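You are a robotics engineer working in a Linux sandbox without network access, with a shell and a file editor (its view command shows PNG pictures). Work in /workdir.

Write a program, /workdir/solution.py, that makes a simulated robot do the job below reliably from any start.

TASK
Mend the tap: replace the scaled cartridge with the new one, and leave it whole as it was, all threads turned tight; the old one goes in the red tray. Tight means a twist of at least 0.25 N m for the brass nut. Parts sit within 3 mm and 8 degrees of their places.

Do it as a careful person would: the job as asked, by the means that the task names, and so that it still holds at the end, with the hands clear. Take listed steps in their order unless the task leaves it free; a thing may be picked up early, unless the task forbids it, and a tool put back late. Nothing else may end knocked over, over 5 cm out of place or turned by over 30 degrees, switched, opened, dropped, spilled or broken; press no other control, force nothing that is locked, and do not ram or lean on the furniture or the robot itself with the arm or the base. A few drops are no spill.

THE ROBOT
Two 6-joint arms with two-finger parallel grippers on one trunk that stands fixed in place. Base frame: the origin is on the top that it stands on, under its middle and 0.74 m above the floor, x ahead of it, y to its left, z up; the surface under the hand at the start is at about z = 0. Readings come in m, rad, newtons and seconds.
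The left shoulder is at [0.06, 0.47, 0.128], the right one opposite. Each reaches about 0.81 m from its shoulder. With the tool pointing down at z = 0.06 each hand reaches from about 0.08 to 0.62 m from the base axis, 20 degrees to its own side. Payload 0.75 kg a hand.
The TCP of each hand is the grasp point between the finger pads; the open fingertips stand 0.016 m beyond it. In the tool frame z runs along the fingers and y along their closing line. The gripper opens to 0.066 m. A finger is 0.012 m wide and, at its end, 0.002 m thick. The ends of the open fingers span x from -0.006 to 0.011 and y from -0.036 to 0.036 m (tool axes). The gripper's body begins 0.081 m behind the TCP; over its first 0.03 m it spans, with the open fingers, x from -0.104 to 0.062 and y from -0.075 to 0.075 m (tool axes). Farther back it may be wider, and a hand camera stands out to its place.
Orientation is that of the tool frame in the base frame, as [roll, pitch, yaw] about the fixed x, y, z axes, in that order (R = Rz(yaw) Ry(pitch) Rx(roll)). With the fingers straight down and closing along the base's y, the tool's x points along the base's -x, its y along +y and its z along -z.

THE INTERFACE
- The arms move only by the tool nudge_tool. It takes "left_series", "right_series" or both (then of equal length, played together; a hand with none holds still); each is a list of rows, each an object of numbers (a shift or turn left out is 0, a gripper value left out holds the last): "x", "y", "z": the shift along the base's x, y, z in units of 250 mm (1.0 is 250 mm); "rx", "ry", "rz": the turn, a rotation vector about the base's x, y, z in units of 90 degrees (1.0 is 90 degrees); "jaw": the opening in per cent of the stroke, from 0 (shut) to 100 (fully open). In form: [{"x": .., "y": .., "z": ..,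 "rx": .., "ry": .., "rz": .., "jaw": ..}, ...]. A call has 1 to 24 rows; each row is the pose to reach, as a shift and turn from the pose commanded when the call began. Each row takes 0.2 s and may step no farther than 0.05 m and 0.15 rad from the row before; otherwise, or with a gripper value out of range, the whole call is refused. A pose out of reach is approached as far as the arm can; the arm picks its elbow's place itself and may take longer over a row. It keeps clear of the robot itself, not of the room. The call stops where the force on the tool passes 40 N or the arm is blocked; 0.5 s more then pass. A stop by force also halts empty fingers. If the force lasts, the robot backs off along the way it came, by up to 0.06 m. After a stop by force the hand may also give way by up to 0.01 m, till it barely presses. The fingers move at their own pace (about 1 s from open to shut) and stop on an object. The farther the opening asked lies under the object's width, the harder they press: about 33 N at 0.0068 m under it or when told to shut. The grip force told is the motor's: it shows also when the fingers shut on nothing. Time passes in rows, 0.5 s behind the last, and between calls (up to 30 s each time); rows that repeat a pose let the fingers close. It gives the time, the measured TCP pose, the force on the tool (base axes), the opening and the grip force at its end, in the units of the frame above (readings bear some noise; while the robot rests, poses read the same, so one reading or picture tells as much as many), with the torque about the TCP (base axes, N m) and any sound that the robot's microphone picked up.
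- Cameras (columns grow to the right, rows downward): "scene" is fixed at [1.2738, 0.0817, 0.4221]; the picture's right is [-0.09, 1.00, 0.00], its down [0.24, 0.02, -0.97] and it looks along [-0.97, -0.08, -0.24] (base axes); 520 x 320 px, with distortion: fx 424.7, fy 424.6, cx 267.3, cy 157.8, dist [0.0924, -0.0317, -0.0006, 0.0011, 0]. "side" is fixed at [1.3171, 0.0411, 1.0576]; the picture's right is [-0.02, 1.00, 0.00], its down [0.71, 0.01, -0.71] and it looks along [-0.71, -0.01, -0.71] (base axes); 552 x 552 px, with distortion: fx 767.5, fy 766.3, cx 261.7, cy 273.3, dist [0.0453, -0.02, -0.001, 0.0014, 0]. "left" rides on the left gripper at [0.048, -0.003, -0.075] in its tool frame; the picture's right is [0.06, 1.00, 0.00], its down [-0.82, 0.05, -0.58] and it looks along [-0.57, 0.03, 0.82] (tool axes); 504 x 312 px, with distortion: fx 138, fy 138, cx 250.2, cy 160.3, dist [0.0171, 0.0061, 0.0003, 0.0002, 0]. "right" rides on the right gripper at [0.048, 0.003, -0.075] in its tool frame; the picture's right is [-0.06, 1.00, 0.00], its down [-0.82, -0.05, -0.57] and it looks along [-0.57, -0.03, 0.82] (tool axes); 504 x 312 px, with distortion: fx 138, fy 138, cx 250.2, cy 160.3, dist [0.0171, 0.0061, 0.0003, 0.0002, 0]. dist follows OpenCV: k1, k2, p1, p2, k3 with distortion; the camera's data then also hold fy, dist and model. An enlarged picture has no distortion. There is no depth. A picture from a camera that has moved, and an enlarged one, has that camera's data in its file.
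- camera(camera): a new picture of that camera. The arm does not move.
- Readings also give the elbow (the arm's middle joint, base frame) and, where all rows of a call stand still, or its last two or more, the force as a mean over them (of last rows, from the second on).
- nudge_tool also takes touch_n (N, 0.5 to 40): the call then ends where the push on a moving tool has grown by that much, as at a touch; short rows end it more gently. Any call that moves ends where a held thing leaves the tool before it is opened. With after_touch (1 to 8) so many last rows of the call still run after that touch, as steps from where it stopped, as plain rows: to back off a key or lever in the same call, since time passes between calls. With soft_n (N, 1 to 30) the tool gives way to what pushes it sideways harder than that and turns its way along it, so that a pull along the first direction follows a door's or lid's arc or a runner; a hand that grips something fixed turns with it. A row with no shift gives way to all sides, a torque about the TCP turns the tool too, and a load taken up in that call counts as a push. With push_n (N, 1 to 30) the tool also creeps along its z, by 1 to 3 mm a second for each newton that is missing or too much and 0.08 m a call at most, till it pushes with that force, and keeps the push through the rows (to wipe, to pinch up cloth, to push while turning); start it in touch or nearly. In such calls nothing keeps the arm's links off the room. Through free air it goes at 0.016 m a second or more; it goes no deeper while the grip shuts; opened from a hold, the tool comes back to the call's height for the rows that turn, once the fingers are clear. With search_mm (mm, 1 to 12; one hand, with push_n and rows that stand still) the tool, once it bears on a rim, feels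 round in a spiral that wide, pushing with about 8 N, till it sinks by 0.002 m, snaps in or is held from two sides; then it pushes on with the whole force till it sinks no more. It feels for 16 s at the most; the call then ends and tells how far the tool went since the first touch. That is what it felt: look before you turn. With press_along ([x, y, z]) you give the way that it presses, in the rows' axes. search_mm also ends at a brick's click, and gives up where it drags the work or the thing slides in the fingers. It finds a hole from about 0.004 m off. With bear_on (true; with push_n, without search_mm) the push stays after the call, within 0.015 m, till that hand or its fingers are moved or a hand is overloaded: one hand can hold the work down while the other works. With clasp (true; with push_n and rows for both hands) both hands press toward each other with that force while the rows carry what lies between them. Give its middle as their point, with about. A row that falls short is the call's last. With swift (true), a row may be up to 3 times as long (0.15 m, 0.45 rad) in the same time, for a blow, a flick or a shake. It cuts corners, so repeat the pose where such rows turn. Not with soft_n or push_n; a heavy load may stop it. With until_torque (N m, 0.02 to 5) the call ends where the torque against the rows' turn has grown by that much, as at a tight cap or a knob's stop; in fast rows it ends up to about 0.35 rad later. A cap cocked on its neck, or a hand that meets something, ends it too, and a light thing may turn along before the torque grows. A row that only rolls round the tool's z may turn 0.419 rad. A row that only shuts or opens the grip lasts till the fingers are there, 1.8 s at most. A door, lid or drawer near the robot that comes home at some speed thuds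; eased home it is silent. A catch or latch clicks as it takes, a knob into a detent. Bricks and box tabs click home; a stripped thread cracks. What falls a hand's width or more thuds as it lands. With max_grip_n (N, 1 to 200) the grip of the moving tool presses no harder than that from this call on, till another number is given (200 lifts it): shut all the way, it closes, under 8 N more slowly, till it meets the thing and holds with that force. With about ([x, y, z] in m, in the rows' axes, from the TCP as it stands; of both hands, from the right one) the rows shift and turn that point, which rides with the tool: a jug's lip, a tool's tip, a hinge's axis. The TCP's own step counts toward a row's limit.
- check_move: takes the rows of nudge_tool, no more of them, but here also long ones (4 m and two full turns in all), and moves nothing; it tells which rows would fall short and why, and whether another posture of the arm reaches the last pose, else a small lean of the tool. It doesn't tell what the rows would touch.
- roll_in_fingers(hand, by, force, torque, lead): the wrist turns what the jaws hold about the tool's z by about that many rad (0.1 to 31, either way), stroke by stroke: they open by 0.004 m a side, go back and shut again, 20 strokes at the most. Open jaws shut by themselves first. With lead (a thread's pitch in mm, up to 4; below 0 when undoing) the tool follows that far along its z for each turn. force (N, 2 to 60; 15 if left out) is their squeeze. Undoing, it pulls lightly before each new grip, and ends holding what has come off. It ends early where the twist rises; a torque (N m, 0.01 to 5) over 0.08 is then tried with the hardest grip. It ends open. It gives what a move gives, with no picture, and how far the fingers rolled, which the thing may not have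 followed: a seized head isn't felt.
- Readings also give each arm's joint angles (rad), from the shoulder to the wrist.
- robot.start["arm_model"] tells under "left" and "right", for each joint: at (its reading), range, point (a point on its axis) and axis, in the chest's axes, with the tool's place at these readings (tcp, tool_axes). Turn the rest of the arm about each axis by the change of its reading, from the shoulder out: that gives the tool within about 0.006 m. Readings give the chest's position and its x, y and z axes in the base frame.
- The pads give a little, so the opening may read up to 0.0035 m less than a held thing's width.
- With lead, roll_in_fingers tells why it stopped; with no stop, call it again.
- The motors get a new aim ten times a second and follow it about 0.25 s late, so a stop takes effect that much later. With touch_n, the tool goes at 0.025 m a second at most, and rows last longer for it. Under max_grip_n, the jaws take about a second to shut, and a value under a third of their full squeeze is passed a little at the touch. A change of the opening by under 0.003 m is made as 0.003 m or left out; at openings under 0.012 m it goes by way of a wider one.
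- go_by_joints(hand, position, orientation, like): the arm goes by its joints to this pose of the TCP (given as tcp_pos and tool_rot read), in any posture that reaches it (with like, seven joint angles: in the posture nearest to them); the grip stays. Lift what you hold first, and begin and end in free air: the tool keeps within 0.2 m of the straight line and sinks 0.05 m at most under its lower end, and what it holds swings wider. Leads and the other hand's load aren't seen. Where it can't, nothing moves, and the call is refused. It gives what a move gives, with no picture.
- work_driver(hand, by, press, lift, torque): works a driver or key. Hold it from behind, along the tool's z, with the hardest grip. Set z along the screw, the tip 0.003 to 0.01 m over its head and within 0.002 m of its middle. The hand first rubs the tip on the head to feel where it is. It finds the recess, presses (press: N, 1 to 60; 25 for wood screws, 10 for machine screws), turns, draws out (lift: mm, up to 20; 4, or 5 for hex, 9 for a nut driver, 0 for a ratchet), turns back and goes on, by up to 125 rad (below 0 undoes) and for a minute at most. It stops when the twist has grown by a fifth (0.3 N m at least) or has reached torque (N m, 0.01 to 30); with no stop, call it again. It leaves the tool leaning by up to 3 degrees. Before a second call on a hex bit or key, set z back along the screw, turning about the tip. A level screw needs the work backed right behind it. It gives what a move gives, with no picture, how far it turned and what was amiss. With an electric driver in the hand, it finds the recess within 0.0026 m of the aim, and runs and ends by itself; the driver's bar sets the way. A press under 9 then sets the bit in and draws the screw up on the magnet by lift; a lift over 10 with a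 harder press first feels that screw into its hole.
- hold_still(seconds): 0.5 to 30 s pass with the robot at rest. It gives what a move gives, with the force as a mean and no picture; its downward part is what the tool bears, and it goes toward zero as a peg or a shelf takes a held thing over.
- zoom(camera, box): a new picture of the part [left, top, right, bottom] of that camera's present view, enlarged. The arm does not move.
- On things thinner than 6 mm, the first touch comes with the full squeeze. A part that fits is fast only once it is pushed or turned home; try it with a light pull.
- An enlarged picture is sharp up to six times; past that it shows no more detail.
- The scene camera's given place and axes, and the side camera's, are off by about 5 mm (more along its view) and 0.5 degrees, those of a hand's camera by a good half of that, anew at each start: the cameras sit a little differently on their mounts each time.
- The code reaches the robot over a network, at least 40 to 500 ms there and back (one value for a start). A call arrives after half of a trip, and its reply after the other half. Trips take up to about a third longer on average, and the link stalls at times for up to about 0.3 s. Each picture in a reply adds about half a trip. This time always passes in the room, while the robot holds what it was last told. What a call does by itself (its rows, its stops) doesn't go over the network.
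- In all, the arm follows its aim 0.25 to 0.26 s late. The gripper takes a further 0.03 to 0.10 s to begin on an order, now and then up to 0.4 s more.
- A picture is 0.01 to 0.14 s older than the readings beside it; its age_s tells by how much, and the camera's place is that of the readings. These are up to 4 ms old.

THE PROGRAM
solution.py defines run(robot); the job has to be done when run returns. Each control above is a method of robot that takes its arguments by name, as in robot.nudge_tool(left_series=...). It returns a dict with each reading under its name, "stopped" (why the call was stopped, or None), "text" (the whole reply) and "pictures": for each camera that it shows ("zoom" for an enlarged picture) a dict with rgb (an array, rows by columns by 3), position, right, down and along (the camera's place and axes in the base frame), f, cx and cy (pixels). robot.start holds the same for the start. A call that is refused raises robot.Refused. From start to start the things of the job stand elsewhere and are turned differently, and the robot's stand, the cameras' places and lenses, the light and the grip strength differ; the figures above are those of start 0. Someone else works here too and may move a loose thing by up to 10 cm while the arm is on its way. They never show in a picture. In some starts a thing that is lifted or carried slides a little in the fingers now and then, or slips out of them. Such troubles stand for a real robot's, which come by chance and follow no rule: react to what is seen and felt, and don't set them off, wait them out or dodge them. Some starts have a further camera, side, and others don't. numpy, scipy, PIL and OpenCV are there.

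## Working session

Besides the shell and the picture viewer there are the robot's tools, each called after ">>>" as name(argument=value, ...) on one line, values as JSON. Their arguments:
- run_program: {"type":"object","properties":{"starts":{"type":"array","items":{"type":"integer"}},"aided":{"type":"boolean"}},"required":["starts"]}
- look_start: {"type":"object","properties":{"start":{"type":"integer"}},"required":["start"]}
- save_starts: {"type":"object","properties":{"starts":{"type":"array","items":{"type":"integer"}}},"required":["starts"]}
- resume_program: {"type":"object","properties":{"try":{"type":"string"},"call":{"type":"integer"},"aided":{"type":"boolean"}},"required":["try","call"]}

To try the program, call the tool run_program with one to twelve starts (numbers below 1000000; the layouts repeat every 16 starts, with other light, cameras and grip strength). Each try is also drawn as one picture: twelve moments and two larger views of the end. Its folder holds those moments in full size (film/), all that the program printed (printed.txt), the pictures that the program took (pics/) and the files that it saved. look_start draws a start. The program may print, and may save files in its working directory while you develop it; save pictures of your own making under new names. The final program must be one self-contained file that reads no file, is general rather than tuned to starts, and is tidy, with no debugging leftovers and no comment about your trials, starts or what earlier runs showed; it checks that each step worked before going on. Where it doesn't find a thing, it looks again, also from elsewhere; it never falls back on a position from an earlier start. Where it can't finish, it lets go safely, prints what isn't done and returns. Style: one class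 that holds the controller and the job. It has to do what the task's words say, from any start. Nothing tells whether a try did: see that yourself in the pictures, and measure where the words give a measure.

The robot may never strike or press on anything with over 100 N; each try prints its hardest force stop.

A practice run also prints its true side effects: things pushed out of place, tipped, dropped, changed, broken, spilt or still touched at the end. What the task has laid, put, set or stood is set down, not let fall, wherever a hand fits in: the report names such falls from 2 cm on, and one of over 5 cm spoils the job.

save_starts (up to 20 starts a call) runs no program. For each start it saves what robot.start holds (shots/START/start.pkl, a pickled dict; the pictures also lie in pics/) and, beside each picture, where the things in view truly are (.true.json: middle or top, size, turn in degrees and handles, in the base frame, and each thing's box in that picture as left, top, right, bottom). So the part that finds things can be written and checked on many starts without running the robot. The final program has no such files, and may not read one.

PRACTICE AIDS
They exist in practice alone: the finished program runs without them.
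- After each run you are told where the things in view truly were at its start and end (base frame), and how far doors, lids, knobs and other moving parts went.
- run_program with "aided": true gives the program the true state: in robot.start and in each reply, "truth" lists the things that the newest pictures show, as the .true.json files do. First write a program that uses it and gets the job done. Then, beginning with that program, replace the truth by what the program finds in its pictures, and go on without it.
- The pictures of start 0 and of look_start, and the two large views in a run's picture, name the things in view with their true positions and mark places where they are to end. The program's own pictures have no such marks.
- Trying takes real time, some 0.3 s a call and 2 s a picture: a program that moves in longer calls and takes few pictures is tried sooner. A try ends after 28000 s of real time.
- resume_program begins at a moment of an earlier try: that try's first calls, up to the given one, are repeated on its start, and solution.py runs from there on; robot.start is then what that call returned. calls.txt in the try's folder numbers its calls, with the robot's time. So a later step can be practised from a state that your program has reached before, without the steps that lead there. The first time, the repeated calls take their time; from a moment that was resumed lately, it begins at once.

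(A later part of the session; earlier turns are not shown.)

```bash
cd /workdir && cat src/3_arm.py src/4_plan.py
```

```text
class TapMender:
    """Knows where the arms and the things are, moves the hands and does the job."""

    def __init__(self, robot):
        self.robot, self.now, self.sounds = robot, robot.start, ""
        self.arms = {hand: self.arm_geometry(hand) for hand in ("left", "right")}
        self.state = np.zeros(STATES)
        self.cov = np.diag(np.concatenate(list(SPREADS.values()))) ** 2
        self.shots = dict(robot.start["pictures"])
        self.mount = {hand: inv(self.read_pose(hand)) @ self.given_pose(self.shots[hand]) for hand in self.arms}
        self.last_joints = {hand: self.joints(hand) for hand in self.arms}
        self.hand = self.worker = None
        self.aim, self.tied, self.bias = None, False, np.zeros((2, 6))
        self.on_tap = ["old cartridge", "nut", "dome", "lever"]
        self.loose, self.leaflet = {}, None
        self.held, self.hold, self.held_width = None, None, 0.0

    def call(self, control, **args):
        try:
            reply = getattr(self.robot, control)(**args)
        except self.robot.Refused as refusal:
            raise Retry(f"{control} was refused: {refusal}")
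        if "right_tcp_pos" in reply:
            self.now = reply
            self.sounds += "".join(line for line in reply["text"].splitlines() if line.startswith("heard"))
        return reply

    # ---- The arms ----

    def arm_geometry(self, hand):
        model = self.now["arm_model"][hand]
        chest = pose(np.array(self.now["chest axes"]).T, self.now["chest position"])
        live = np.flatnonzero(length(np.array(model["axis"])) > 0.5)
        return dict(live=live, at=np.array(model["at"])[live], points=put(chest, model["point"])[live],
                    axes=unit(np.array(model["axis"])[live] @ chest[:3, :3].T),
                    tool=chest @ rigid(model["tool_axes"], model["tcp"]))

    def shoulder(self, hand):
        return self.arms[hand]["points"][1]

    def forward(self, hand, q):
        """The tool's pose and the joints' points and axes."""
        arm, T, points, axes = self.arms[hand], np.eye(4), [], []
        for point, axis, angle in zip(arm["points"], arm["axes"], q - arm["at"]):
            points.append(put(T, point))
            axes.append(T[:3, :3] @ axis)
            R = rot(axis * angle)
            T = T @ pose(R, point - R @ point)
        return T @ arm["tool"], np.array(points), np.array(axes)

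    def inverse(self, hand, goal, q):
        """The joint angles near q that bring the tool to the goal, or None."""
        q = np.array(q, float)
        for _ in range(60):
            T, points, axes = self.forward(hand, q)
            error = gap(T, goal)
            if np.abs(error).max() < 2e-5:
                return np.r_[q[:5], (q[5] + np.pi) % TURN - np.pi]
            J = np.vstack([np.cross(axes, T[:3, 3] - points).T, axes.T])
            step = np.linalg.solve(J.T @ J + 1e-6 * np.eye(6), J.T @ error)
            q += step * min(1, 0.25 / np.abs(step[:5]).max(), 1 / np.abs(step).max())
        return None

    def read_pose(self, hand):
        return pose(Rotation.from_euler("xyz", self.now[hand + "_tool_rot"]).as_matrix(), self.now[hand + "_tcp_pos"])

    def joints(self, hand):
        """The joints as read, to the finer resolution of the tool's reading."""
        q = np.array(self.now[hand + "_joint angles"])[self.arms[hand]["live"]]
        fine = self.inverse(hand, self.read_pose(hand), q)
        return q if fine is None or np.abs(fine - q).max() > 0.05 else fine

    def tool(self):
        """Where the hand in use truly is."""
        return self.forward(self.hand, self.joints(self.hand) + self.state[AT[self.hand]])[0]

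    def opening(self):
        return self.now[self.hand + "_gripper_width"]

    def joints_for(self, goal, near):
        """What the joints will read when the hand in use is truly at the goal."""
        offsets = self.state[AT[self.hand]]
        q = self.inverse(self.hand, goal, near + offsets)
        if q is None:
            raise Retry("a pose is out of reach")
        return q - offsets

    # ---- Moving. The robot takes steps from the pose last commanded, which is kept as the aim. ----

    def nudge(self, steps, jaw=None, **how):
        """Plays rows of nudges from the aim; tells why the call was stopped, if it was."""
        rows = [dict(zip(("x", "y", "z", "rx", "ry", "rz"), map(float, step / np.repeat([0.25, np.pi / 2], 3))))
                for step in steps]
        if jaw is not None:
            rows = [dict(row, jaw=100 * jaw / JAW) for row in rows]
        stop = self.call("nudge_tool", **{self.hand + "_series": rows}, **how)["stopped"]
        if not stop:
            self.aim = nudged(self.aim, steps[-1])
        else:
            self.aim, self.tied = self.read_pose(self.hand) if "the measured one" in stop else self.resting_aim(), False
        return stop

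    def set_jaw(self, opening):
        self.nudge([np.zeros(6)], opening)

    def slack(self, q):
        points = self.forward(self.hand, q)[1]
        return SLACK + length((points[4] - points[1])[:2]) * SLACK_PER_M + self.bias

    def resting_aim(self):
        """The command under which the arm stays where it is."""
        q = self.joints(self.hand)
        return self.forward(self.hand, q + self.slack(q).mean(0))[0]

    def tie(self):
        """Commands the present pose outright, so that the aim is known exactly again."""
        aim, like = self.resting_aim(), np.zeros(7)
        like[self.arms[self.hand]["live"]] = self.joints(self.hand)
        with suppress(Retry):
            stop = self.call("go_by_joints", hand=self.hand, position=aim[:3, 3].tolist(), like=like.tolist(),
                             orientation=Rotation.from_matrix(aim[:3, :3]).as_euler("xyz").tolist())["stopped"]
            self.aim, self.tied = aim, not stop

    def follow(self, path, jaw=None, touching=False):
        """Leads the joints along a path, allowing for their friction and sag. In free air it
        learns from where they stop, and leaves the command where they don't creep."""
        q = self.joints(self.hand)
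        if np.abs(path[-1] - q)[:3].max() > 0.1:
            self.bias *= 0.3
        back, on = self.slack(q)
        aim = self.inverse(self.hand, self.aim, q)
        share = np.full(6, 0.5) if aim is None else ((aim - q - back) / (on - back)).clip(0, 1)
        aims = []
        for to in path:
            share, q = (share + (to - q) / 0.001).clip(0, 1), to
            back, on = self.slack(q)
            aims.append(self.forward(self.hand, q + back + share * (on - back))[0])
        aims += [aims[-1], aims[-1], aims[-1] if touching else self.forward(self.hand, q + (back + on) / 2)[0]]
        rows = [self.aim]
        for aim in aims:
            step = gap(rows[-1], aim)
            parts = int(max(length(step[:3]) / 0.045, length(step[3:]) / 0.14)) + 1
            rows += list(nudged(rows[-1], np.linspace(0, step, parts + 1)[1:]))
        for part in np.array_split(rows[1:], (len(rows) + 20) // 22):
            stop = self.nudge([gap(self.aim, T) for T in part], jaw)
            if stop:
                return stop
        if not touching:
            self.bias += 0.5 * (q - self.joints(self.hand)).clip(-0.005, 0.005) * [share == 0, share == 1]
        return None

    def move(self, goal, step=0.015, touching=False):
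        """Goes straight to the goal, slowing toward its end."""
        start, path = self.tool(), [self.joints(self.hand)]
        way = gap(start, goal)
        count = int(max(length(way[:3]) / step, length(way[3:]) / 0.08)) + 1
        for share in np.sin(np.linspace(0, np.pi / 2, count + 1)[1:]):
            path.append(self.joints_for(nudged(start, way * share), path[-1]))
        return self.follow(path[1:], touching=touching)

    def relax(self):
        self.follow([self.joints(self.hand)])

    def settle(self, goal):
        for _ in range(3):
            error = gap(self.tool(), goal)
            if length(error[:2]) < 0.0007 and abs(error[2]) < 0.0015 and length(error[3:]) < 0.012:
                break
            if self.move(goal):
                raise Retry("the hand met something")

    def bear_down(self, force):
        """Presses straight down with about that force, then eases off."""
        q = self.joints(self.hand)
        T, points, axes = self.forward(self.hand, q)
        give = np.cross(axes, T[:3, 3] - points) @ (-force * UP) / STIFFNESS
        self.follow(np.linspace(q, q + give, 7)[1:], touching=True)
        self.relax()

    def roll(self):
        """The wrist's roll, anticlockwise as seen from above."""
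        arm = self.arms[self.hand]
        return -self.joints(self.hand)[5] * np.sign(arm["axes"][5] @ arm["tool"][:3, 2])

    def spin(self, angle, step=0.4, **how):
        """Rolls the wrist alone, anticlockwise as seen from above."""
        calls = int(abs(angle) / step / 22) + 1
        shares = np.r_[np.linspace(0, 1, int(abs(angle) / step / calls) + 2)[1:], 1]
        for _ in range(calls):
            stop = self.nudge(np.outer(shares, np.r_[0, 0, 0, -self.aim[:3, 2] * angle / calls]), **how)
            if stop:
                return stop
        return None

    def raised(self, T, z):
        """The pose T lifted to the height z, leaning outward as far as the reach and the elbow ask for."""
        if z <= T[2, 3]:
            return T
        side = unit(np.cross(T[:3, 3] - self.shoulder(self.hand), UP))
        poses = nudged(lifted(T, z - T[2, 3]), np.outer(np.arange(0, 1, 0.01), np.r_[0, 0, 0, side]))
        spare, elbow, wrist = self.posture(self.hand, poses)[:3]
        return poses[np.argmax(np.minimum(spare, self.arm_room(self.hand, elbow, wrist)).clip(None, 0.007))]

    def travel(self, goal, jaw=None):
        """Goes up, across and down to the goal, at the lowest height that clears everything."""
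        if not self.tied:
            self.tie()
        start, offsets, best = self.tool(), self.state[AT[self.hand]], (-np.inf, None, None)
        for level in np.arange(min(start[2, 3], goal[2, 3]), 0.4, 0.02):
            try:
                first = self.joints_for(self.raised(start, level), self.joints(self.hand))
                last = self.joints_for(self.raised(goal, level), first)
            except Retry:
                continue
            count = int(np.abs((last - first) * [1, 1, 1, 0.5, 0.5, 0.5]).max() / 0.045) + 2
            across = first + np.outer(0.5 - 0.5 * np.cos(np.linspace(0, np.pi, count + 1)), last - first)
            tools = np.array([self.forward(self.hand, q + offsets)[0] for q in across])
            margin = self.passage(tools)
            if margin > best[0]:
                best = margin, level, across
            if margin > 0:
                break
        margin, level, across = best
        if margin < -0.015:
            raise Retry("no clear way")
        path = self.shaft(start, level, across[0])[::-1] + list(across) + self.shaft(goal, level, across[-1])
        if self.follow(path, jaw):
            self.check_hold()
            raise Retry("the arm was stopped on its way")

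    def shaft(self, T, level, q):
        """The joints' path from the level, where they read q, straight down to the pose T."""
        path, drop = [q], level - T[2, 3]
        if drop <= 0:
            return []
        for share in np.linspace(0, np.pi, int(drop / 0.015) + 3)[1:]:
            path.append(self.joints_for(self.raised(T, T[2, 3] + drop * (0.5 + 0.5 * np.cos(share))), path[-1]))
        return path

    def use(self, hand):
        """Puts the hand in use aside and goes on with the other."""
        if hand != self.hand:
            if self.hand:
                self.stand_aside()
            self.hand, self.tied, self.bias = hand, False, np.zeros((2, 6))
            self.aim = self.resting_aim()

    def stand_aside(self):
        shoulder = self.shoulder(self.hand)
        heading = -0.5 * np.sign(shoulder[1])
        self.travel(down(vector(*(shoulder[:2] + 0.25 * vector(np.cos(heading), np.sin(heading))), 0.325), heading), JAW)

    # ---- Where things are, and where there is room ----

    def where(self, box):
        return flat(*self.state[AT[box]])

    def seat(self, name):
        return lifted(self.where("plate"), PARTS[name].seat)

    def pose_of(self, name):
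        if name == self.held:
            return self.tool() @ self.hold
        if name in self.on_tap:
            return self.seat(name)
        attitude, place = self.loose[name]
        return self.resting(name, attitude, place)

    def floor(self, xy):
        """The height of what a thing stands on at these places."""
        z = np.zeros(xy.shape[:-1])
        for box, top in (("mat", MAT_TOP), ("plate", PLATE_TOP), ("tray", TRAY_FLOOR)):
            there = put(inv(self.where(box)), vector(xy[..., 0], xy[..., 1], 0))[..., :2]
            z = np.where((np.abs(there) < np.array(BOXES[box][:2]) / 2).all(-1), top, z)
        return z

    def ground(self, place):
        """Level frames on the floor at these places (x, y, yaw)."""
        return flat(*np.moveaxis(place, -1, 0), self.floor(place[..., :2]))

    def resting(self, name, attitude, place):
        return self.ground(place) @ attitude_pose(PARTS[name], attitude)

    def solids(self, but=()):
        """Everything that stands on the table, as pairs of a pose and a solid."""
        things = [(self.where("plate"), TAP_SOLIDS), (self.where("tray"), TRAY_SOLIDS)]
        things += [(self.pose_of(name), PARTS[name].solids) for name in self.on_tap + list(self.loose) if name not in but]
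        return [(T, solid) for T, solids in things for solid in solids]

    def clearance(self, P, but=()):
        """How far the points keep off the things, the leaflet and the robot's trunk."""
        Q = put(inv(self.leaflet), P) - LEAFLET_SLOPE
        ups = unit(np.array([LEAFLET_SLOPE, LEAFLET_PROP]))
        outs = np.cross([[1, 0, 0], [-1, 0, 0]], ups)
        across = np.where((Q @ ups.T > 0).all(-1), length(Q[..., 1:]), (Q @ outs.T).max(-1))
        leaflet = np.maximum(across, np.abs(Q[..., 0]) - LEAFLET_WIDTH / 2 - 0.005) - 0.004
        least = np.minimum(leaflet, length(P[..., :2]) - 0.055)
        for T, solid in self.solids(but):
            least = np.minimum(least, distance(solid, put(inv(T), P), overhang=T[2, 2] < 0.9))
        return least

    def posture(self, hand, tools):
        """For tool poses: the reach to spare, the elbow, the wrist, and the wrist's bend and roll."""
        wrist = tools[..., :3, 3] - WRIST * tools[..., :3, 2]
        span = length(wrist - self.shoulder(hand))
        way = unit(wrist - self.shoulder(hand))
        along = (UPPER_ARM ** 2 - FOREARM ** 2 + span ** 2) / (2 * span)
        out = np.sqrt((UPPER_ARM ** 2 - along ** 2).clip(0))
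        elbow = self.shoulder(hand) + way * along[..., None] + unit(UP - way * way[..., 2:]) * out[..., None]
        forearm = unit(wrist - elbow)
        hinge = np.cross(forearm, tools[..., :3, 2])
        bend = np.arccos(dot(forearm, tools[..., :3, 2]).clip(-1, 1))
        roll = np.arctan2(dot(hinge, tools[..., :3, 0]), dot(hinge, tools[..., :3, 1]))
        return np.minimum(0.6 - span, span - 0.18), elbow, wrist, bend, roll

    def arm_room(self, hand, elbow, wrist):
        """How far the arm's links keep off the things. The upper arm is cranked upward."""
        shoulder = self.shoulder(hand)
        way = elbow - shoulder
        crank = shoulder + 0.72 * way + 0.044 * unit(np.cross(np.cross(way, UP), way))
        links = [np.linspace(a, b, 8, axis=1) for a, b in (((crank + shoulder) / 2, crank), (crank, elbow), (elbow, wrist))]
        return self.clearance(np.hstack(links)).min(1) - 0.02

    def ease(self, hand, tools, but=()):
        """Above 0 for tool poses that the open hand can take; the higher, the roomier and plainer."""
        spare, elbow, wrist, bend, roll = self.posture(hand, tools)
        margin = np.minimum(spare, 0.1 * np.min([2.15 - bend, bend - 0.3, ROLL_LIMIT - np.abs(roll)], 0))
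        able, points = margin > -0.005, hand_points(JAW)
        margin[able] = np.minimum(margin[able], self.arm_room(hand, elbow[able], wrist[able]))
        able = margin > -0.005
        P = put(tools[able], points)
        room = np.minimum(self.clearance(P, but), P[..., 2] + 0.15 * points[:, 2]).min(1) - 0.003
        margin[able] = np.minimum(margin[able], room)
        effort = 0.005 * np.arccos(-tools[..., 2, 2].clip(-1, 1)) + 0.0004 * np.abs(roll)
        return np.where(margin > 0, np.minimum(margin, 0.012) + 0.01 - effort, margin)

    def passage(self, tools):
        """Above 0 if the hand and what it holds pass well clear of everything along these poses."""
        points = hand_points(JAW)
        if self.held:
            points = np.vstack([points] + [put(self.hold, outline(solid)) for solid in PARTS[self.held].solids])
        P = put(tools, points)
        room = np.minimum(self.clearance(P), P[..., 2] - MAT_TOP).min(1)
        near = np.minimum(length(tools[:, :3, 3] - tools[0, :3, 3]), length(tools[:, :3, 3] - tools[-1, :3, 3]))
        arm = self.arm_room(self.hand, *self.posture(self.hand, tools)[1:3])
        return min((room - np.minimum(0.002 + 0.5 * near, 0.02)).min(), arm.min())

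    @staticmethod
    def grasps(name, attitude, steep):
        """Ways to take a resting part, as tool poses over the floor under it, leaning by steep at most.
        Those in one row hold the part alike, thanks to its symmetry."""
        part, leans = PARTS[name], np.arange(-6, 7) * 0.15
        alike = attitude == UPRIGHT and part.period < TURN
        headings = around(2 if not alike else 4 if part.period else 24)
        lean, heading = grid(leans[np.abs(leans) <= steep + 1e-6], headings).T
        tools = down({UPRIGHT: part.grip, LYING: part.radius}[attitude] * UP, heading, lean)
        return tools.reshape(-1, len(headings) if alike else 1, 4, 4)

    def berths(self, name, attitude, step=0.01):
        """The free places (x, y, yaw) for a part: in the tray for the old cartridge; for the others on
        the mat, or on the table just behind and beside it."""
        part = PARTS[name]
        if name == "old cartridge":
            T, spots = self.where("tray"), grid(*[np.linspace(-half, half, 5) for half in (0.014, 0.024)], around(12))
            return vector(*put(T, spots * [1, 1, 0])[:, :2].T, spots[:, 2] + yaw_of(T))
        T, corner = self.where("mat"), np.array(BOXES["mat"][:2]) / 2 - part.radius - 0.003
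        spots = grid(*[np.arange(end + 0.12, -end, -step) for end in corner], around(12))
        places = vector(*put(T, spots * [1, 1, 0])[:, :2].T, spots[:, 2] + yaw_of(T))
        under = self.floor(put(self.ground(places), circle(0.002 + part.radius + 0.015 * (attitude == LYING), 0, 8))[..., :2])
        places = places[(np.ptp(under, axis=1) == 0) & (under[:, 0] <= MAT_TOP)]
        return places[self.room_around(name, self.resting(name, attitude, places)) > 0.008]

    def room_around(self, name, poses):
        points = np.vstack([outline(solid)[::3] for solid in PARTS[name].solids])
        return self.clearance(put(poses, points), [name]).min(1)

    def crowding(self, name, poses):
        """The cost of these poses for a loose part: it had best stand free on the mat near the tap,
        and take up little of the room that the parts still on the tap will need."""
        xy = poses[:, :2, 3]
        cost = 0.004 * (self.floor(xy) < MAT_TOP) + 0.005 * length(xy - self.state[AT["plate"]][:2])
        cost += 0.3 * (0.03 - self.room_around(name, poses)).clip(0)
        if "old cartridge" in self.on_tap and name != "nut":
            places = self.berths("dome", UPRIGHT, 0.02)
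            tools = self.ground(places) @ down(PARTS["dome"].grip * UP, 0, 0.15)
            spots = np.unique(tools[self.ease(self.worker, tools, [name, "lever"]) > 0, :3, 3].round(2) * [1, 1, 0], axis=0)
            covered = np.any([distance(solid, put(inv(poses), spots)) < 0.045 for solid in PARTS[name].solids], 0)
            cost += 0.015 * covered.sum(1) / max(len(spots), 1)
        return cost

    def pairing(self, hand, but, source, tools, targets, cost=0.0):
        """The best of the tool poses for a part at source, and the best of the targets for it then:
        their ease, the tool pose and the target's index."""
        here, best = self.ease(hand, tools, but), (-np.inf, -np.inf, None, None)
        for row in np.argsort(-here.max(1)):
            ease, tool = here[row].max(), tools[row, here[row].argmax()]
            if ease <= min(best[1], 0):
                break
            there = self.ease(hand, targets @ inv(source) @ tool, but)
            least = np.minimum(ease, there)
            merit = np.where(least > 0, 1 + ease + there - cost, least)
            if merit.max() > best[0]:
                best = merit.max(), least[merit.argmax()], tool, merit.argmax()
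        return best[1:]
```

```bash
cd /workdir && cat src/5_see.py
```

```text
    # ---- Seeing ----

    @staticmethod
    def given_pose(shot):
        return rigid([shot["right"], shot["down"], shot["along"]], shot["position"])

    def picture(self, camera, shot):
        rgb = np.asarray(shot["rgb"], np.float32)
        f, c = np.array([shot["f"], shot.get("fy", shot["f"])]), np.array([shot["cx"], shot["cy"]]) - 0.5
        pic = dict(camera=camera, rgb=rgb, f=f, c=c, dist=np.array(shot.get("dist", np.zeros(5)), float),
                   field=1.3 * ((np.maximum(c, rgb.shape[1::-1] - c) / f) ** 2).sum(), given=self.given_pose(shot))
        if camera in self.arms:
            pic.update(q=self.joints(camera), opening=self.now[camera + "_gripper_width"])
        self.place_camera(pic, self.state)
        pic["mask"] = self.hidden(pic, [])
        return pic

    def look(self, camera):
        return self.picture(camera, self.call("camera", camera=camera)["pictures"][camera])

    def close_up(self, camera, point, radius):
        """An enlarged picture of what lies within that radius of the point."""
        wide = self.picture(camera, self.shots[camera])
        size = np.array(wide["rgb"].shape[1::-1])
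        uv = project(wide, point + radius * np.vstack([np.eye(3), -np.eye(3)]))
        half = size * np.clip((np.ptp(uv, axis=0) / size).max(), 0.18, 1) / 2
        middle = ((uv.min(0) + uv.max(0)) / 2).clip(half, size - half)
        box = np.r_[middle - half, middle + half].round().astype(int).tolist()
        return self.picture(camera, self.call("zoom", camera=camera, box=box)["pictures"]["zoom"])

    def place_camera(self, pic, state):
        """Sets the picture's camera pose by that state; gives how it moves with the state."""
        camera, moves = pic["camera"], np.zeros((6, STATES))
        if camera in self.arms:
            tool, points, axes = self.forward(camera, pic["q"] + state[AT[camera]])
            eye = state[AT[camera + " eye"]]
            pic["tool"] = nudged(tool, state[AT["jitter"]])
            pic["T"] = pic["tool"] @ self.mount[camera] @ pose(rot(eye[3:]), eye[:3])
            moves[:, AT[camera]] = np.vstack([np.cross(points, axes).T, axes.T])
            moves[:, AT[camera + " eye"]] = twists(pic["T"])
            moves[:, AT["jitter"]] = twists(pose(p=tool[:3, 3]))
        else:
            pic["T"] = pic["given"] @ pose(rot(state[AT[camera]][3:]), state[AT[camera]][:3])
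            moves[:, AT[camera]] = twists(pic["T"])
        return moves

    @staticmethod
    def hidden(pic, solids):
        """A mask of what the fingers and these solids cover."""
        mask = np.zeros(pic["rgb"].shape[:2], np.uint8)
        for T, solid in solids:
            paint(mask, pic, put(T, outline(solid)))
        if "tool" in pic:
            for side in (-1, 1):
                paint(mask, pic, put(pic["tool"], (FINGER + [0, pic["opening"] / 2, 0]) * [1, side, 1]))
        return mask

    def register(self, pic, reaches=(10, 5, 3)):
        """Corrects the state by the boxes' edges in a picture, sought within so many pixels in turn.
        Gives, for each box, how many edge points agree and how many were in view."""
        camera, before, cov = pic["camera"], self.state, self.cov.copy()
        cov[AT["jitter"], AT["jitter"]] = np.diag(SPREADS["jitter"]) ** 2
        if camera in self.arms:
            moved = np.abs(pic["q"] - self.last_joints[camera])[:5].sum()
            cov[AT[camera], AT[camera]] += np.eye(6) * 0.002 ** 2 * moved
            self.last_joints[camera] = pic["q"]
        tall = [(T, solid) for T, solid in self.solids() if solid not in (TAP_SOLIDS[0], TRAY_SOLIDS[0])]
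        tall += [(self.pose_of(self.held), solid) for solid in PARTS[self.held].solids] if self.held else []
        state, agreed = before.copy(), {}
        for reach in reaches:
            self.place_camera(pic, state)
            mask = cv2.dilate(self.hidden(pic, tall), np.ones((5, 5)))
            edges = {box: find_edges(pic, box, flat(*state[AT[box]]), reach, mask) for box in BOXES}
            for spread in np.maximum(reach / np.array([3, 6, 9]) - 0.3, 0.4):
                moves = self.place_camera(pic, state)
                H, b = np.zeros((STATES, STATES)), np.zeros(STATES)
                for box, (E, at, normal, in_view) in edges.items():
                    agreed[box] = 0, in_view
                    if len(E) < 6:
                        continue
                    T, side = flat(*state[AT[box]]), E[:, 10].astype(int)
                    error, rate = edge_errors(pic, T, E, at, normal)
                    J = -rate @ moves
                    J[:, AT[box]] += rate @ twists(pose(p=T[:3, 3]))[:, [0, 1, 5]]
                    shared = np.bincount(side)[side] * (0.18 if box == "tray" else 0.03)
                    weight = 1 / (1 + (error / (1.5 * spread)) ** 2) / (spread ** 2 + shared)
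                    H += J.T @ (J * weight[:, None])
                    b += J.T @ (weight * (J @ (state - before) - error))
                    agreed[box] = int((np.abs(error) < 1).sum()), in_view
                after = np.linalg.solve(np.eye(STATES) + cov @ H, cov)
                state = before + after @ b
        state[AT["jitter"]] = after[AT["jitter"], :] = after[:, AT["jitter"]] = 0
        self.state, self.cov = state, (after + after.T) / 2
        self.place_camera(pic, state)
        return agreed

    def doubt(self, box, shift, turn):
        """Allows that a box may have moved by about so much."""
        self.cov[AT[box], AT[box]] += np.diag([shift, shift, turn]) ** 2

    def see(self):
        """A new picture from the hand in use, by which the hand finds where it is."""
        pic = self.look(self.hand)
        self.register(pic)
        return pic

    def fixed_cameras(self):
        return [camera for camera in self.shots if camera not in self.arms]

    def find_work_place(self, pics):
        """Finds the mat with the tap and the tray on it in the fixed cameras' pictures; tells whether it did."""
        def place(x):
            return flat(*x.T)

        look, seeds = LOOKS["work place"], grid(np.arange(0.1, 0.7, 0.025), np.arange(-0.5, 0.5, 0.025), around(48))
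        state, cov = self.state, self.cov
        for seed in shortlist(pics, look, place, seeds, 0.02, 0.05, 8):
            x = polish(pics, look, place, seed, [0.012, 0.012, 0.06])[1]
            self.state, together = state.copy(), np.zeros((STATES, 3))
            for box, middle in (("plate", [0, 0, 0]), ("mat", [0.015, -0.005, 0]), ("tray", [-0.175, 0.025, 0])):
                dx, dy, _ = rot([0, 0, x[2]]) @ middle
                self.state[AT[box]] = x + [dx, dy, 0]
                together[AT[box]] = np.array([[1, 0, -dy], [0, 1, dx], [0, 0, 1]]) * [0.02, 0.02, 0.06]
            self.cov = cov + together @ together.T
            agreed, in_view = np.sum([self.register(pic, (14, 7, 4, 3))["mat"] for pic in pics], 0)
            if agreed > max(0.55 * in_view, 50):
                return True
            self.state, self.cov = state, cov
            for pic in pics:
                self.place_camera(pic, state)
        return False

    def find_leaflet(self, pics):
        """Finds the leaflet behind the mat. Unseen, it is taken to stand right at the mat's edge."""
        def place(x):
            return self.where("mat") @ flat(*x.T)

        for pic in pics:
            self.place_camera(pic, self.state)
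        look, edge = LOOKS["leaflet"], BOXES["mat"][1] / 2
        seeds = grid(np.arange(-0.3, 0.3, 0.012), edge + np.arange(0, 0.2, 0.012), np.arange(-0.5, 0.51, 0.05))
        score, x = max((polish([pic], look, place, seed, [0.008, 0.008, 0.04]) for pic in pics
                        for seed in shortlist([pic], look, place, seeds, 0.012, 0.03, 2)), key=lambda found: found[0])
        showing = [pic for pic in pics if rating([pic], look, place(x[None]), 0.01) > 0.45]
        if score > 0.55 and showing:
            self.leaflet = place(polish(showing, look, place, x, [0.008, 0.008, 0.04])[1])
        elif self.leaflet is None:
            self.leaflet = place(np.array([0, edge, 0]))

    def spot(self, name, pics, seeds, step, count):
        """The likeliest rests of a loose part among these places, as (likeness, attitude, place)."""
        found = []
        for attitude in (UPRIGHT, LYING) if "cartridge" in name else (UPRIGHT,):
            def place(x):
                return self.resting(name, attitude, x)

            period = TURN if attitude == LYING else PARTS[name].period
            yaws = np.arange(0, period + 1e-9, max(0.2, 20 * step))
            tried = vector(*seeds.T[:, :, None], yaws).reshape(-1, 3)
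            for seed in shortlist(pics, LOOKS[name], place, tried, step, 5 * step, count):
                score, x = polish(pics, LOOKS[name], place, seed, [0.7 * step, 0.7 * step, 0.2 * (period > 0)])
                found.append((score, attitude, x))
        return sorted(found, key=lambda rest: -rest[0])

    def examine(self, name, camera, xy, radius):
        """Looks closely for a loose part within that radius of xy; keeps its place and gives its likeness."""
        part = PARTS[name]
        point = np.r_[xy, self.floor(xy) + part.height / 2]
        pic = self.close_up(camera, point, radius + (0.07 if name == "lever" else 0.035))
        far = length(point - pic["T"][:3, 3])
        pic["mask"] = self.hidden(pic, [(T, solid) for T, solid in self.solids([name]) if solid[5] > 0.03
                                        and length(T[:3, 3] + solid[5] * UP - pic["T"][:3, 3]) < far])
        offsets = np.arange(-radius, radius + 1e-9, 0.002)
        return self.spot(name, [pic], xy + grid(offsets, offsets), 0.002, 2)[0]

    def locate(self, name):
        """Finds a loose part anew from the hand over it; tells whether it is about where it was."""
        self.see()
        score, attitude, place = self.examine(name, self.hand, self.loose[name][1][:2], 0.012)
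        if score > SURE:
            self.loose[name] = attitude, place
        return score > SURE

    def sweep(self, name, pic):
        """Seeks a loose part all over a wide picture and checks the likeliest places closely."""
        pic["mask"] = self.hidden(pic, [(T, solid) for T, solid in self.solids() if solid[5] > 0.03])
        P = put(self.where("mat"), grid(np.arange(-0.36, 0.4, 0.007), np.arange(-0.24, 0.24, 0.007), [0.02]))
        P = P[inside(pic, project(pic, P), 8) & (put(inv(pic["T"]), P)[:, 2] > 0.02)]
        for _, _, place in self.spot(name, [pic], P[:, :2], 0.007, 4)[:4] if len(P) else ():
            score, attitude, place = self.examine(name, pic["camera"], place[:2], 0.012)
            if score > SURE:
                self.loose[name] = attitude, place
                return True
        return False

    def search(self, name):
        """Looks for a part whose place isn't known, from above each end of the mat, with either hand."""
        for hand in sorted(self.arms, key=lambda hand: hand != (self.hand or self.worker)):
            mat = self.where("mat")
            for x, y, heading in ((0.13, 0, -1), (0.13, 0, 1), (-0.13, 0, -1), (-0.13, 0, 1), (0.2, -0.1, -1), (0, -0.1, -1)):
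                point = put(mat, [x, y, 0])
                if length((point - self.shoulder(hand))[:2]) < 0.65:
                    with suppress(Retry):
                        self.take_over(hand, point)
                        self.lookout(point, 0.2, yaw_of(mat) + heading * TURN / 4)
                        if self.sweep(name, self.see()):
                            return
        raise GiveUp(f"the {name} can't be found")

    def check_hold(self):
        """Raises Retry if what was held is gone from the fingers."""
        if self.held and self.opening() < self.held_width - 0.004:
            name, self.held = self.held, None
            raise Retry(f"the {name} slipped out of the fingers")

    def measure_hold(self):
        """Sees how the held part sits between the fingers."""
        self.check_hold()
        pic = self.close_up(self.hand, put(self.pose_of(self.held), PARTS[self.held].height * 0.7 * UP), 0.035)

        def holds(x):
            return pose(rot(vector(0, x[:, 2], 0)), vector(x[:, 0], 0, x[:, 1] + PAD)) @ pose(p=-PAD * UP) @ self.hold

        score, x = polish([pic], LOOKS[self.held], lambda x: pic["tool"] @ holds(x), np.zeros(3), [0.002, 0.003, 0.04], 0.003)
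        if score > SURE:
            self.hold = holds(x[None])[0]
```

```bash
cd /workdir && cat src/6_job.py
```

```text
    # ---- Handling ----

    def lookout(self, point, height, heading):
        """Goes to look at a point from above."""
        self.travel(self.raised(down(point * [1, 1, 0], heading), height), JAW)

    def bearing(self, hand, point):
        return np.arctan2(*(point - self.shoulder(hand))[1::-1])

    def survey(self):
        """Finds the work place, and has both hands learn where they truly are."""
        pics = {camera: self.picture(camera, shot) for camera, shot in self.shots.items()}
        fixed = [pics[camera] for camera in self.fixed_cameras()]
        if not self.find_work_place(fixed):
            raise GiveUp("the mat with the tap isn't seen")
        self.find_leaflet(fixed)
        tap = self.where("plate")[:3, 3]
        self.worker, helper = sorted(self.arms, key=lambda hand: length(self.shoulder(hand) - tap))
        self.use(helper)
        self.use(self.worker)
        self.find_leaflet(fixed + self.get_bearings(tap))

    def get_bearings(self, point):
        """Looks at the work place from well above a point, with the wrist rolled three ways."""
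        pics = []
        for height, roll in ((0.26, 0), (0.24, 1.2), (0.22, -1.2)):
            self.lookout(point, height, self.bearing(self.hand, point) + roll)
            pics.append(self.look(self.hand))
            self.register(pics[-1], (10, 5, 3) if roll else (25, 14, 7, 4, 3))
        return pics

    def close_on(self, name, tool):
        """Shuts the fingers on a part, for which they were sent to that pose, and takes it as held."""
        source = self.pose_of(name)
        self.set_jaw(0)
        lying = source[2, 2] < 0.5
        expected = 2 * PARTS[name].radius - 0.001 if lying else PARTS[name].width
        if abs(self.opening() - expected) > 0.0025:
            self.set_jaw(JAW)
            self.move(lifted(self.tool(), 0.03))
            raise Retry(f"the fingers didn't get the {name}")
        planned = inv(tool) @ source
        self.hold = nudged(planned, gap(planned, inv(self.tool()) @ source) * [1, 0, 1, 0, 1, 0])
        self.held, self.held_width = name, self.opening()
        self.loose.pop(name, None)

    def let_go(self):
        """Opens the fingers where the part stands, and takes the hand up off it."""
        self.check_hold()
        self.relax()
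        self.set_jaw(JAW)
        self.held = None
        self.move(self.raised(self.tool(), self.tool()[2, 3] + 0.035))

    def pick_up(self, name, tool):
        """Takes a loose part with that tool pose, after making sure of its place from close by."""
        attitude, place = self.loose[name]
        grasp = inv(self.ground(place)) @ tool
        top = self.floor(place[:2]) + (PARTS[name].height if attitude == UPRIGHT else 2 * PARTS[name].radius)
        self.travel(self.raised(tool, top + 0.035), JAW)
        tool = self.aim_at(name, grasp)
        self.move(self.raised(tool, top + 0.021))
        tool = self.aim_at(name, grasp)
        self.settle(tool)
        self.close_on(name, tool)
        self.move(lifted(self.tool(), 0.015))
        self.measure_hold()

    def aim_at(self, name, grasp):
        """The tool pose for a grasp of a loose part as it is seen now; raises Retry if the part has moved."""
        attitude, place = self.loose[name]
        if not self.locate(name):
            del self.loose[name]
            raise Retry(f"the {name} isn't where it was")
        now, change = self.loose[name][0], self.loose[name][1] - place
        period = TURN if attitude == LYING else PARTS[name].period
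        change[2] = (change[2] + period / 2) % period - period / 2 if period else 0
        self.loose[name] = now, place + change
        if now != attitude or length(change[:2]) > 0.006 or abs(change[2]) > 0.15:
            raise Retry(f"the {name} is to be taken another way")
        return self.ground(place + change) @ grasp

    def set_down(self, attitude, place):
        name, target = self.held, self.resting(self.held, attitude, place)
        self.travel(lifted(target, 0.012) @ inv(self.hold))
        self.see()
        self.measure_hold()
        self.move(lifted(target, -0.002) @ inv(self.hold), 0.006, touching=True)
        self.let_go()
        self.loose[name] = attitude, place

    def entries(self, name):
        """The poses from which a part can go down onto the tap."""
        part = PARTS[name]
        yaws = around(round(TURN / part.period) if part.period else 12)
        return self.where("plate") @ flat(0, 0, yaws, part.entry + 0.005)

    def way_to_tap(self, name):
        """How the working hand can carry a loose part straight to the tap: ease, tool pose, entry."""
        attitude, place = self.loose[name]
        if attitude != UPRIGHT:
            return -np.inf, None, None
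        tools = self.ground(place) @ self.grasps(name, UPRIGHT, STEEPEST[name])
        return self.pairing(self.worker, [name] + self.on_tap, self.pose_of(name), tools, self.entries(name))

    def shift(self, name):
        """Sets a loose part where the working hand can take it, or else one step nearer to that."""
        attitude, place = self.loose[name]
        tools, source = self.ground(place) @ self.grasps(name, attitude, 0.9), self.pose_of(name)
        for goal in (UPRIGHT, attitude):
            places = self.berths(name, goal, 0.02)
            poses, cost = self.resting(name, goal, places), self.drawback(name, goal, places)
            good = np.flatnonzero(cost < 1)
            ways = {hand: self.pairing(hand, [name], source, tools, poses[good], cost[good]) for hand in self.arms}
            hand = max(ways, key=lambda hand: ways[hand][0] * (1.5 if hand == self.hand else 1))
            ease, tool, k = ways[hand]
            if ease > 0:
                self.take_over(hand, source[:3, 3])
                self.pick_up(name, tool)
                self.set_down(goal, places[good[k]])
                return
        raise GiveUp(f"no hand can get at the {name}")

    def drawback(self, name, attitude, places):
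        """How awkward these places are for what comes next: an upright part is to be taken by the
        working hand, a lying one to be taken at a slant from its top end. 1 means not at all."""
        if attitude == UPRIGHT:
            hands, grasps = [self.worker], self.grasps(name, UPRIGHT, STEEPEST[name])[:, ::1 if PARTS[name].period else 6]
        else:
            hands, grasps = self.arms, down(PARTS[name].radius * UP, np.array([0, np.pi]), np.array([-0.75, 0.75]))
        tools = self.ground(places)[:, None] @ grasps.reshape(-1, 4, 4)
        ease = np.max([self.ease(hand, tools, [name]).max(1) for hand in hands], 0)
        return np.where(ease > 0, 0.022 - ease + self.crowding(name, self.resting(name, attitude, places)), 1)

    def take_over(self, hand, point):
        """Goes on with that hand, which first gets its bearings if it hasn't yet."""
        self.use(hand)
        if np.sqrt(self.cov[AT[hand], AT[hand]][0, 0]) > 0.01:
            self.get_bearings((point + self.where("mat")[:3, 3]) / 2)

    # ---- The steps of the job ----

    def make_ready(self, name):
        """Sees to it that a loose part stands where the working hand can take it to the tap."""
        for _ in range(4):
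            if name not in self.loose:
                self.search(name)
            way = self.way_to_tap(name)
            if way[0] > 0:
                return way
            self.shift(name)
        raise Retry(f"the {name} doesn't come within reach")

    def nut_grip(self, roll):
        tap = self.where("plate")[:3, 3]
        return down(tap + ((THREAD_START + PARTS["nut"].seat) / 2 + PARTS["nut"].grip) * UP, self.bearing(self.hand, tap) + roll)

    def reach_onto_tap(self, tool):
        """Brings the open fingers down around a part on the tap; the tool pose is in the tap's frame."""
        self.use(self.worker)
        self.travel(self.raised(self.where("plate") @ tool, tool[2, 3] + 0.045), JAW)
        self.see()
        self.move(self.raised(self.where("plate") @ tool, tool[2, 3] + 0.018))
        self.see()
        self.settle(self.where("plate") @ tool)

    def grip_nut(self, roll):
        """With the fingers around the nut, rolls the wrist there, centres them and shuts them."""
        self.spin(roll - self.roll())
        self.doubt("plate", 0.001, 0.01)
        self.see()
        self.settle(self.nut_grip(roll))
        self.set_jaw(0)
        if abs(self.opening() - PARTS["nut"].width) > 0.0025:
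            self.set_jaw(JAW)
            raise Retry("the fingers didn't get the nut")

    def release_nut(self):
        self.relax()
        self.set_jaw(JAW)
        if not self.tied:
            self.tie()

    def undo_nut(self):
        """Turns the nut stroke by stroke until a light pull lifts it."""
        self.reach_onto_tap(inv(self.where("plate")) @ self.nut_grip(0))
        for stroke in range(9):
            self.grip_nut(-ROLL_LIMIT)
            self.spin(2 * ROLL_LIMIT)
            if (stroke + 1) * 2 * ROLL_LIMIT > THREAD_TURNS * TURN:
                before = self.tool()
                self.move(lifted(before, 0.008), touching=True)
                if self.tool()[2, 3] - before[2, 3] > 0.003:
                    self.settle(before)
                    self.release_nut()
                    return
            self.release_nut()
        raise GiveUp("the nut doesn't come undone")

    def way_from_tap(self, name):
        """How the working hand can carry a part from the tap to a berth: tool pose in the tap's frame, place."""
        places, entry = self.berths(name, UPRIGHT), self.entries(name)[0]
        poses = self.resting(name, UPRIGHT, places)
        cost = 0.1 * length(places[:, :2] - self.state[AT["tray"]][:2]) if name == "old cartridge" else self.crowding(name, poses)
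        ease, tool, k = self.pairing(self.worker, [name], entry, entry @ self.grasps(name, UPRIGHT, STEEPEST[name]), poses, cost)
        self.last_ease = ease
        if ease < -0.005:
            raise GiveUp(f"there is no place for the {name}")
        return inv(self.where("plate")) @ self.seat(name) @ inv(entry) @ tool, places[k]

    def take_off(self, name):
        """Lifts a part off the tap and sets it down: the old cartridge in the tray, the others on the mat."""
        if name == "nut" and name in self.on_tap:
            self.undo_nut()
        if name in self.on_tap:
            tool, place = self.way_from_tap(name)
            self.reach_onto_tap(tool)
            self.close_on(name, self.where("plate") @ tool)
            if name == "nut":
                self.hold = self.hold @ pose(p=(THREAD_START - PARTS[name].seat) * UP)
            self.draw_off(name)
            self.set_down(UPRIGHT, place)

    def draw_off(self, name):
        """Pulls the held part straight up until it is clear of the tap."""
        start = self.tool()
        rise = PARTS[name].entry + 0.005 - self.pose_of(name)[2, 3]
        for extra in (0, 0.012, 0.024, 0.036):
            self.move(self.raised(start, start[2, 3] + rise + extra), 0.008, touching=True)
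            self.check_hold()
            if self.tool()[2, 3] - start[2, 3] > rise - 0.004:
                self.on_tap.remove(name)
                self.doubt("plate", 0.001, 0.01)
                self.measure_hold()
                return
        self.let_go()
        raise Retry(f"the {name} doesn't come off")

    def lower(self, name, yaw):
        """Lowers the held part onto its seat, circling a little if it rests on a rim; gives how far
        above its seat it stays."""
        def goal(dx=0.0, dy=0.0, dz=0.0):
            return self.where("plate") @ flat(dx, dy, yaw, rest + dz) @ inv(self.hold)

        rest = THREAD_START if name == "nut" else PARTS[name].seat
        self.move(goal(dz=-0.003), 0.006, touching=True)
        self.check_hold()
        if self.pose_of(name)[2, 3] - rest > 0.0025:
            q = self.joints(self.hand)
            ring = np.vstack([circle(0.0015, -0.003, 8), circle(0.003, -0.003, 12), [[0, 0, -0.003]]])
            self.follow([self.joints_for(goal(*offset), q) for offset in ring], touching=True)
        self.relax()
        self.check_hold()
        return self.pose_of(name)[2, 3] - rest

    def put_on(self, name):
        """Carries a loose part to the tap and sets it on its seat."""
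        _, tool, k = self.make_ready(name)
        self.sounds = ""
        self.use(self.worker)
        self.pick_up(name, tool)
        yaw = yaw_of(inv(self.where("plate")) @ self.entries(name)[k])
        self.travel(self.entries(name)[k] @ inv(self.hold))
        for _ in range(3):
            for _ in range(2):
                self.see()
                self.measure_hold()
                self.settle(self.entries(name)[k] @ inv(self.hold))
            high = self.lower(name, yaw)
            if name == "new cartridge" and high < 0.008:
                high = self.find_key(name, yaw, high)
            if high < 0.003:
                break
            self.move(self.entries(name)[k] @ inv(self.hold))
        else:
            raise Retry(f"the {name} doesn't go onto its seat")
        self.let_go()
        self.on_tap.append(name)
        self.doubt("plate", 0.001, 0.01)

    def find_key(self, name, yaw, high):
        """The cartridge's feet straddle a rib only one way round: tries it a quarter turn on, and
        keeps the way in which it sinks deeper. Gives how far above its seat it stays."""
        def pose_at(yaw):
            return self.where("plate") @ flat(0, 0, yaw, PARTS[name].seat + 0.01) @ inv(self.hold)

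        def turn_to(now, then):
            self.move(pose_at(now))
            self.move(pose_at(then))
            return self.lower(name, then)

        other = max((yaw - TURN / 4, yaw + TURN / 4), key=lambda yaw: self.ease(self.hand, lifted(pose_at(yaw), 0.02)[None])[0])
        then = turn_to(yaw, other)
        if then < high - 0.002:
            return 0.0
        if then > high + 0.002 and turn_to(other, yaw) < then - 0.002:
            return 0.0
        return np.inf

    def push_lever_home(self):
        """Presses on the lever's hub with the shut fingers until it snaps onto the stem."""
        top = put(self.seat("lever"), HUB_TOP * UP)
        tool = down(top + PAD * UP, self.bearing(self.hand, top), 0.1)
        self.travel(lifted(tool, 0.015))
        self.set_jaw(0)
        self.settle(lifted(tool, 0.005))
        self.move(tool, touching=True)
        for force in (24, 30, 36):
            if "snap" not in self.sounds:
                self.bear_down(force)
        self.move(self.raised(self.tool(), tool[2, 3] + 0.02))
        if "snap" not in self.sounds:
            raise Retry("the lever doesn't snap on")

    def tighten_nut(self):
        """Turns the nut down until the twist rises, and again from a new grip to be sure."""
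        self.reach_onto_tap(inv(self.where("plate")) @ self.nut_grip(0))
        turned, tight = 0.0, False
        for _ in range(9):
            self.grip_nut(ROLL_LIMIT)
            start = self.roll()
            stop = self.spin(-2 * ROLL_LIMIT, 0.1 if tight else 0.25, until_torque=TIGHT)
            stroke = start - self.roll()
            turned += stroke
            self.release_nut()
            if stop and tight and stroke < 0.5:
                break
            tight = bool(stop)
        else:
            raise GiveUp("the nut doesn't come tight")
        self.move(self.raised(self.tool(), self.tool()[2, 3] + 0.045))

    def attempt(self, step, *args):
        """Runs a step, and begins it again, from a safe state, when it goes amiss."""
        for _ in range(8):
            try:
                self.free_hand()
                return step(*args)
            except Retry as trouble:
                print(f"{trouble}; trying again")
        raise GiveUp("it went amiss too often")

    def free_hand(self):
        """Sets down whatever the hand still holds."""
        if self.held in self.on_tap:
            self.let_go()
        elif self.held:
            name = self.held
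            places = self.berths(name, UPRIGHT)
            self.set_down(UPRIGHT, places[self.ease(self.hand, self.resting(name, UPRIGHT, places) @ inv(self.hold)).argmax()])

    def steps(self):
        return [("find the tap", self.survey),
                ("have the new cartridge at hand", self.make_ready, "new cartridge"),
                ("take the lever off", self.take_off, "lever"),
                ("take the dome off", self.take_off, "dome"),
                ("take the nut off", self.take_off, "nut"),
                ("put the old cartridge in the tray", self.take_off, "old cartridge"),
                ("fit the new cartridge", self.put_on, "new cartridge"),
                ("put the nut on", self.put_on, "nut"),
                ("tighten the nut", self.tighten_nut),
                ("put the dome on", self.put_on, "dome"),
                ("put the lever on", self.put_on, "lever"),
                ("press the lever home", self.push_lever_home),
                ("take the hands away", self.stand_aside)]

    def mend(self):
        steps = self.steps()
        try:
            while steps:
                self.attempt(*steps[0][1:])
                steps.pop(0)
            print("The tap is mended.")
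        except GiveUp as reason:
            print(f"Stopped: {reason}. Not done: {', '.join(step[0] for step in steps)}.")
            with suppress(Retry):
                self.free_hand()
                self.stand_aside()


def run(robot):
    TapMender(robot).mend()
```

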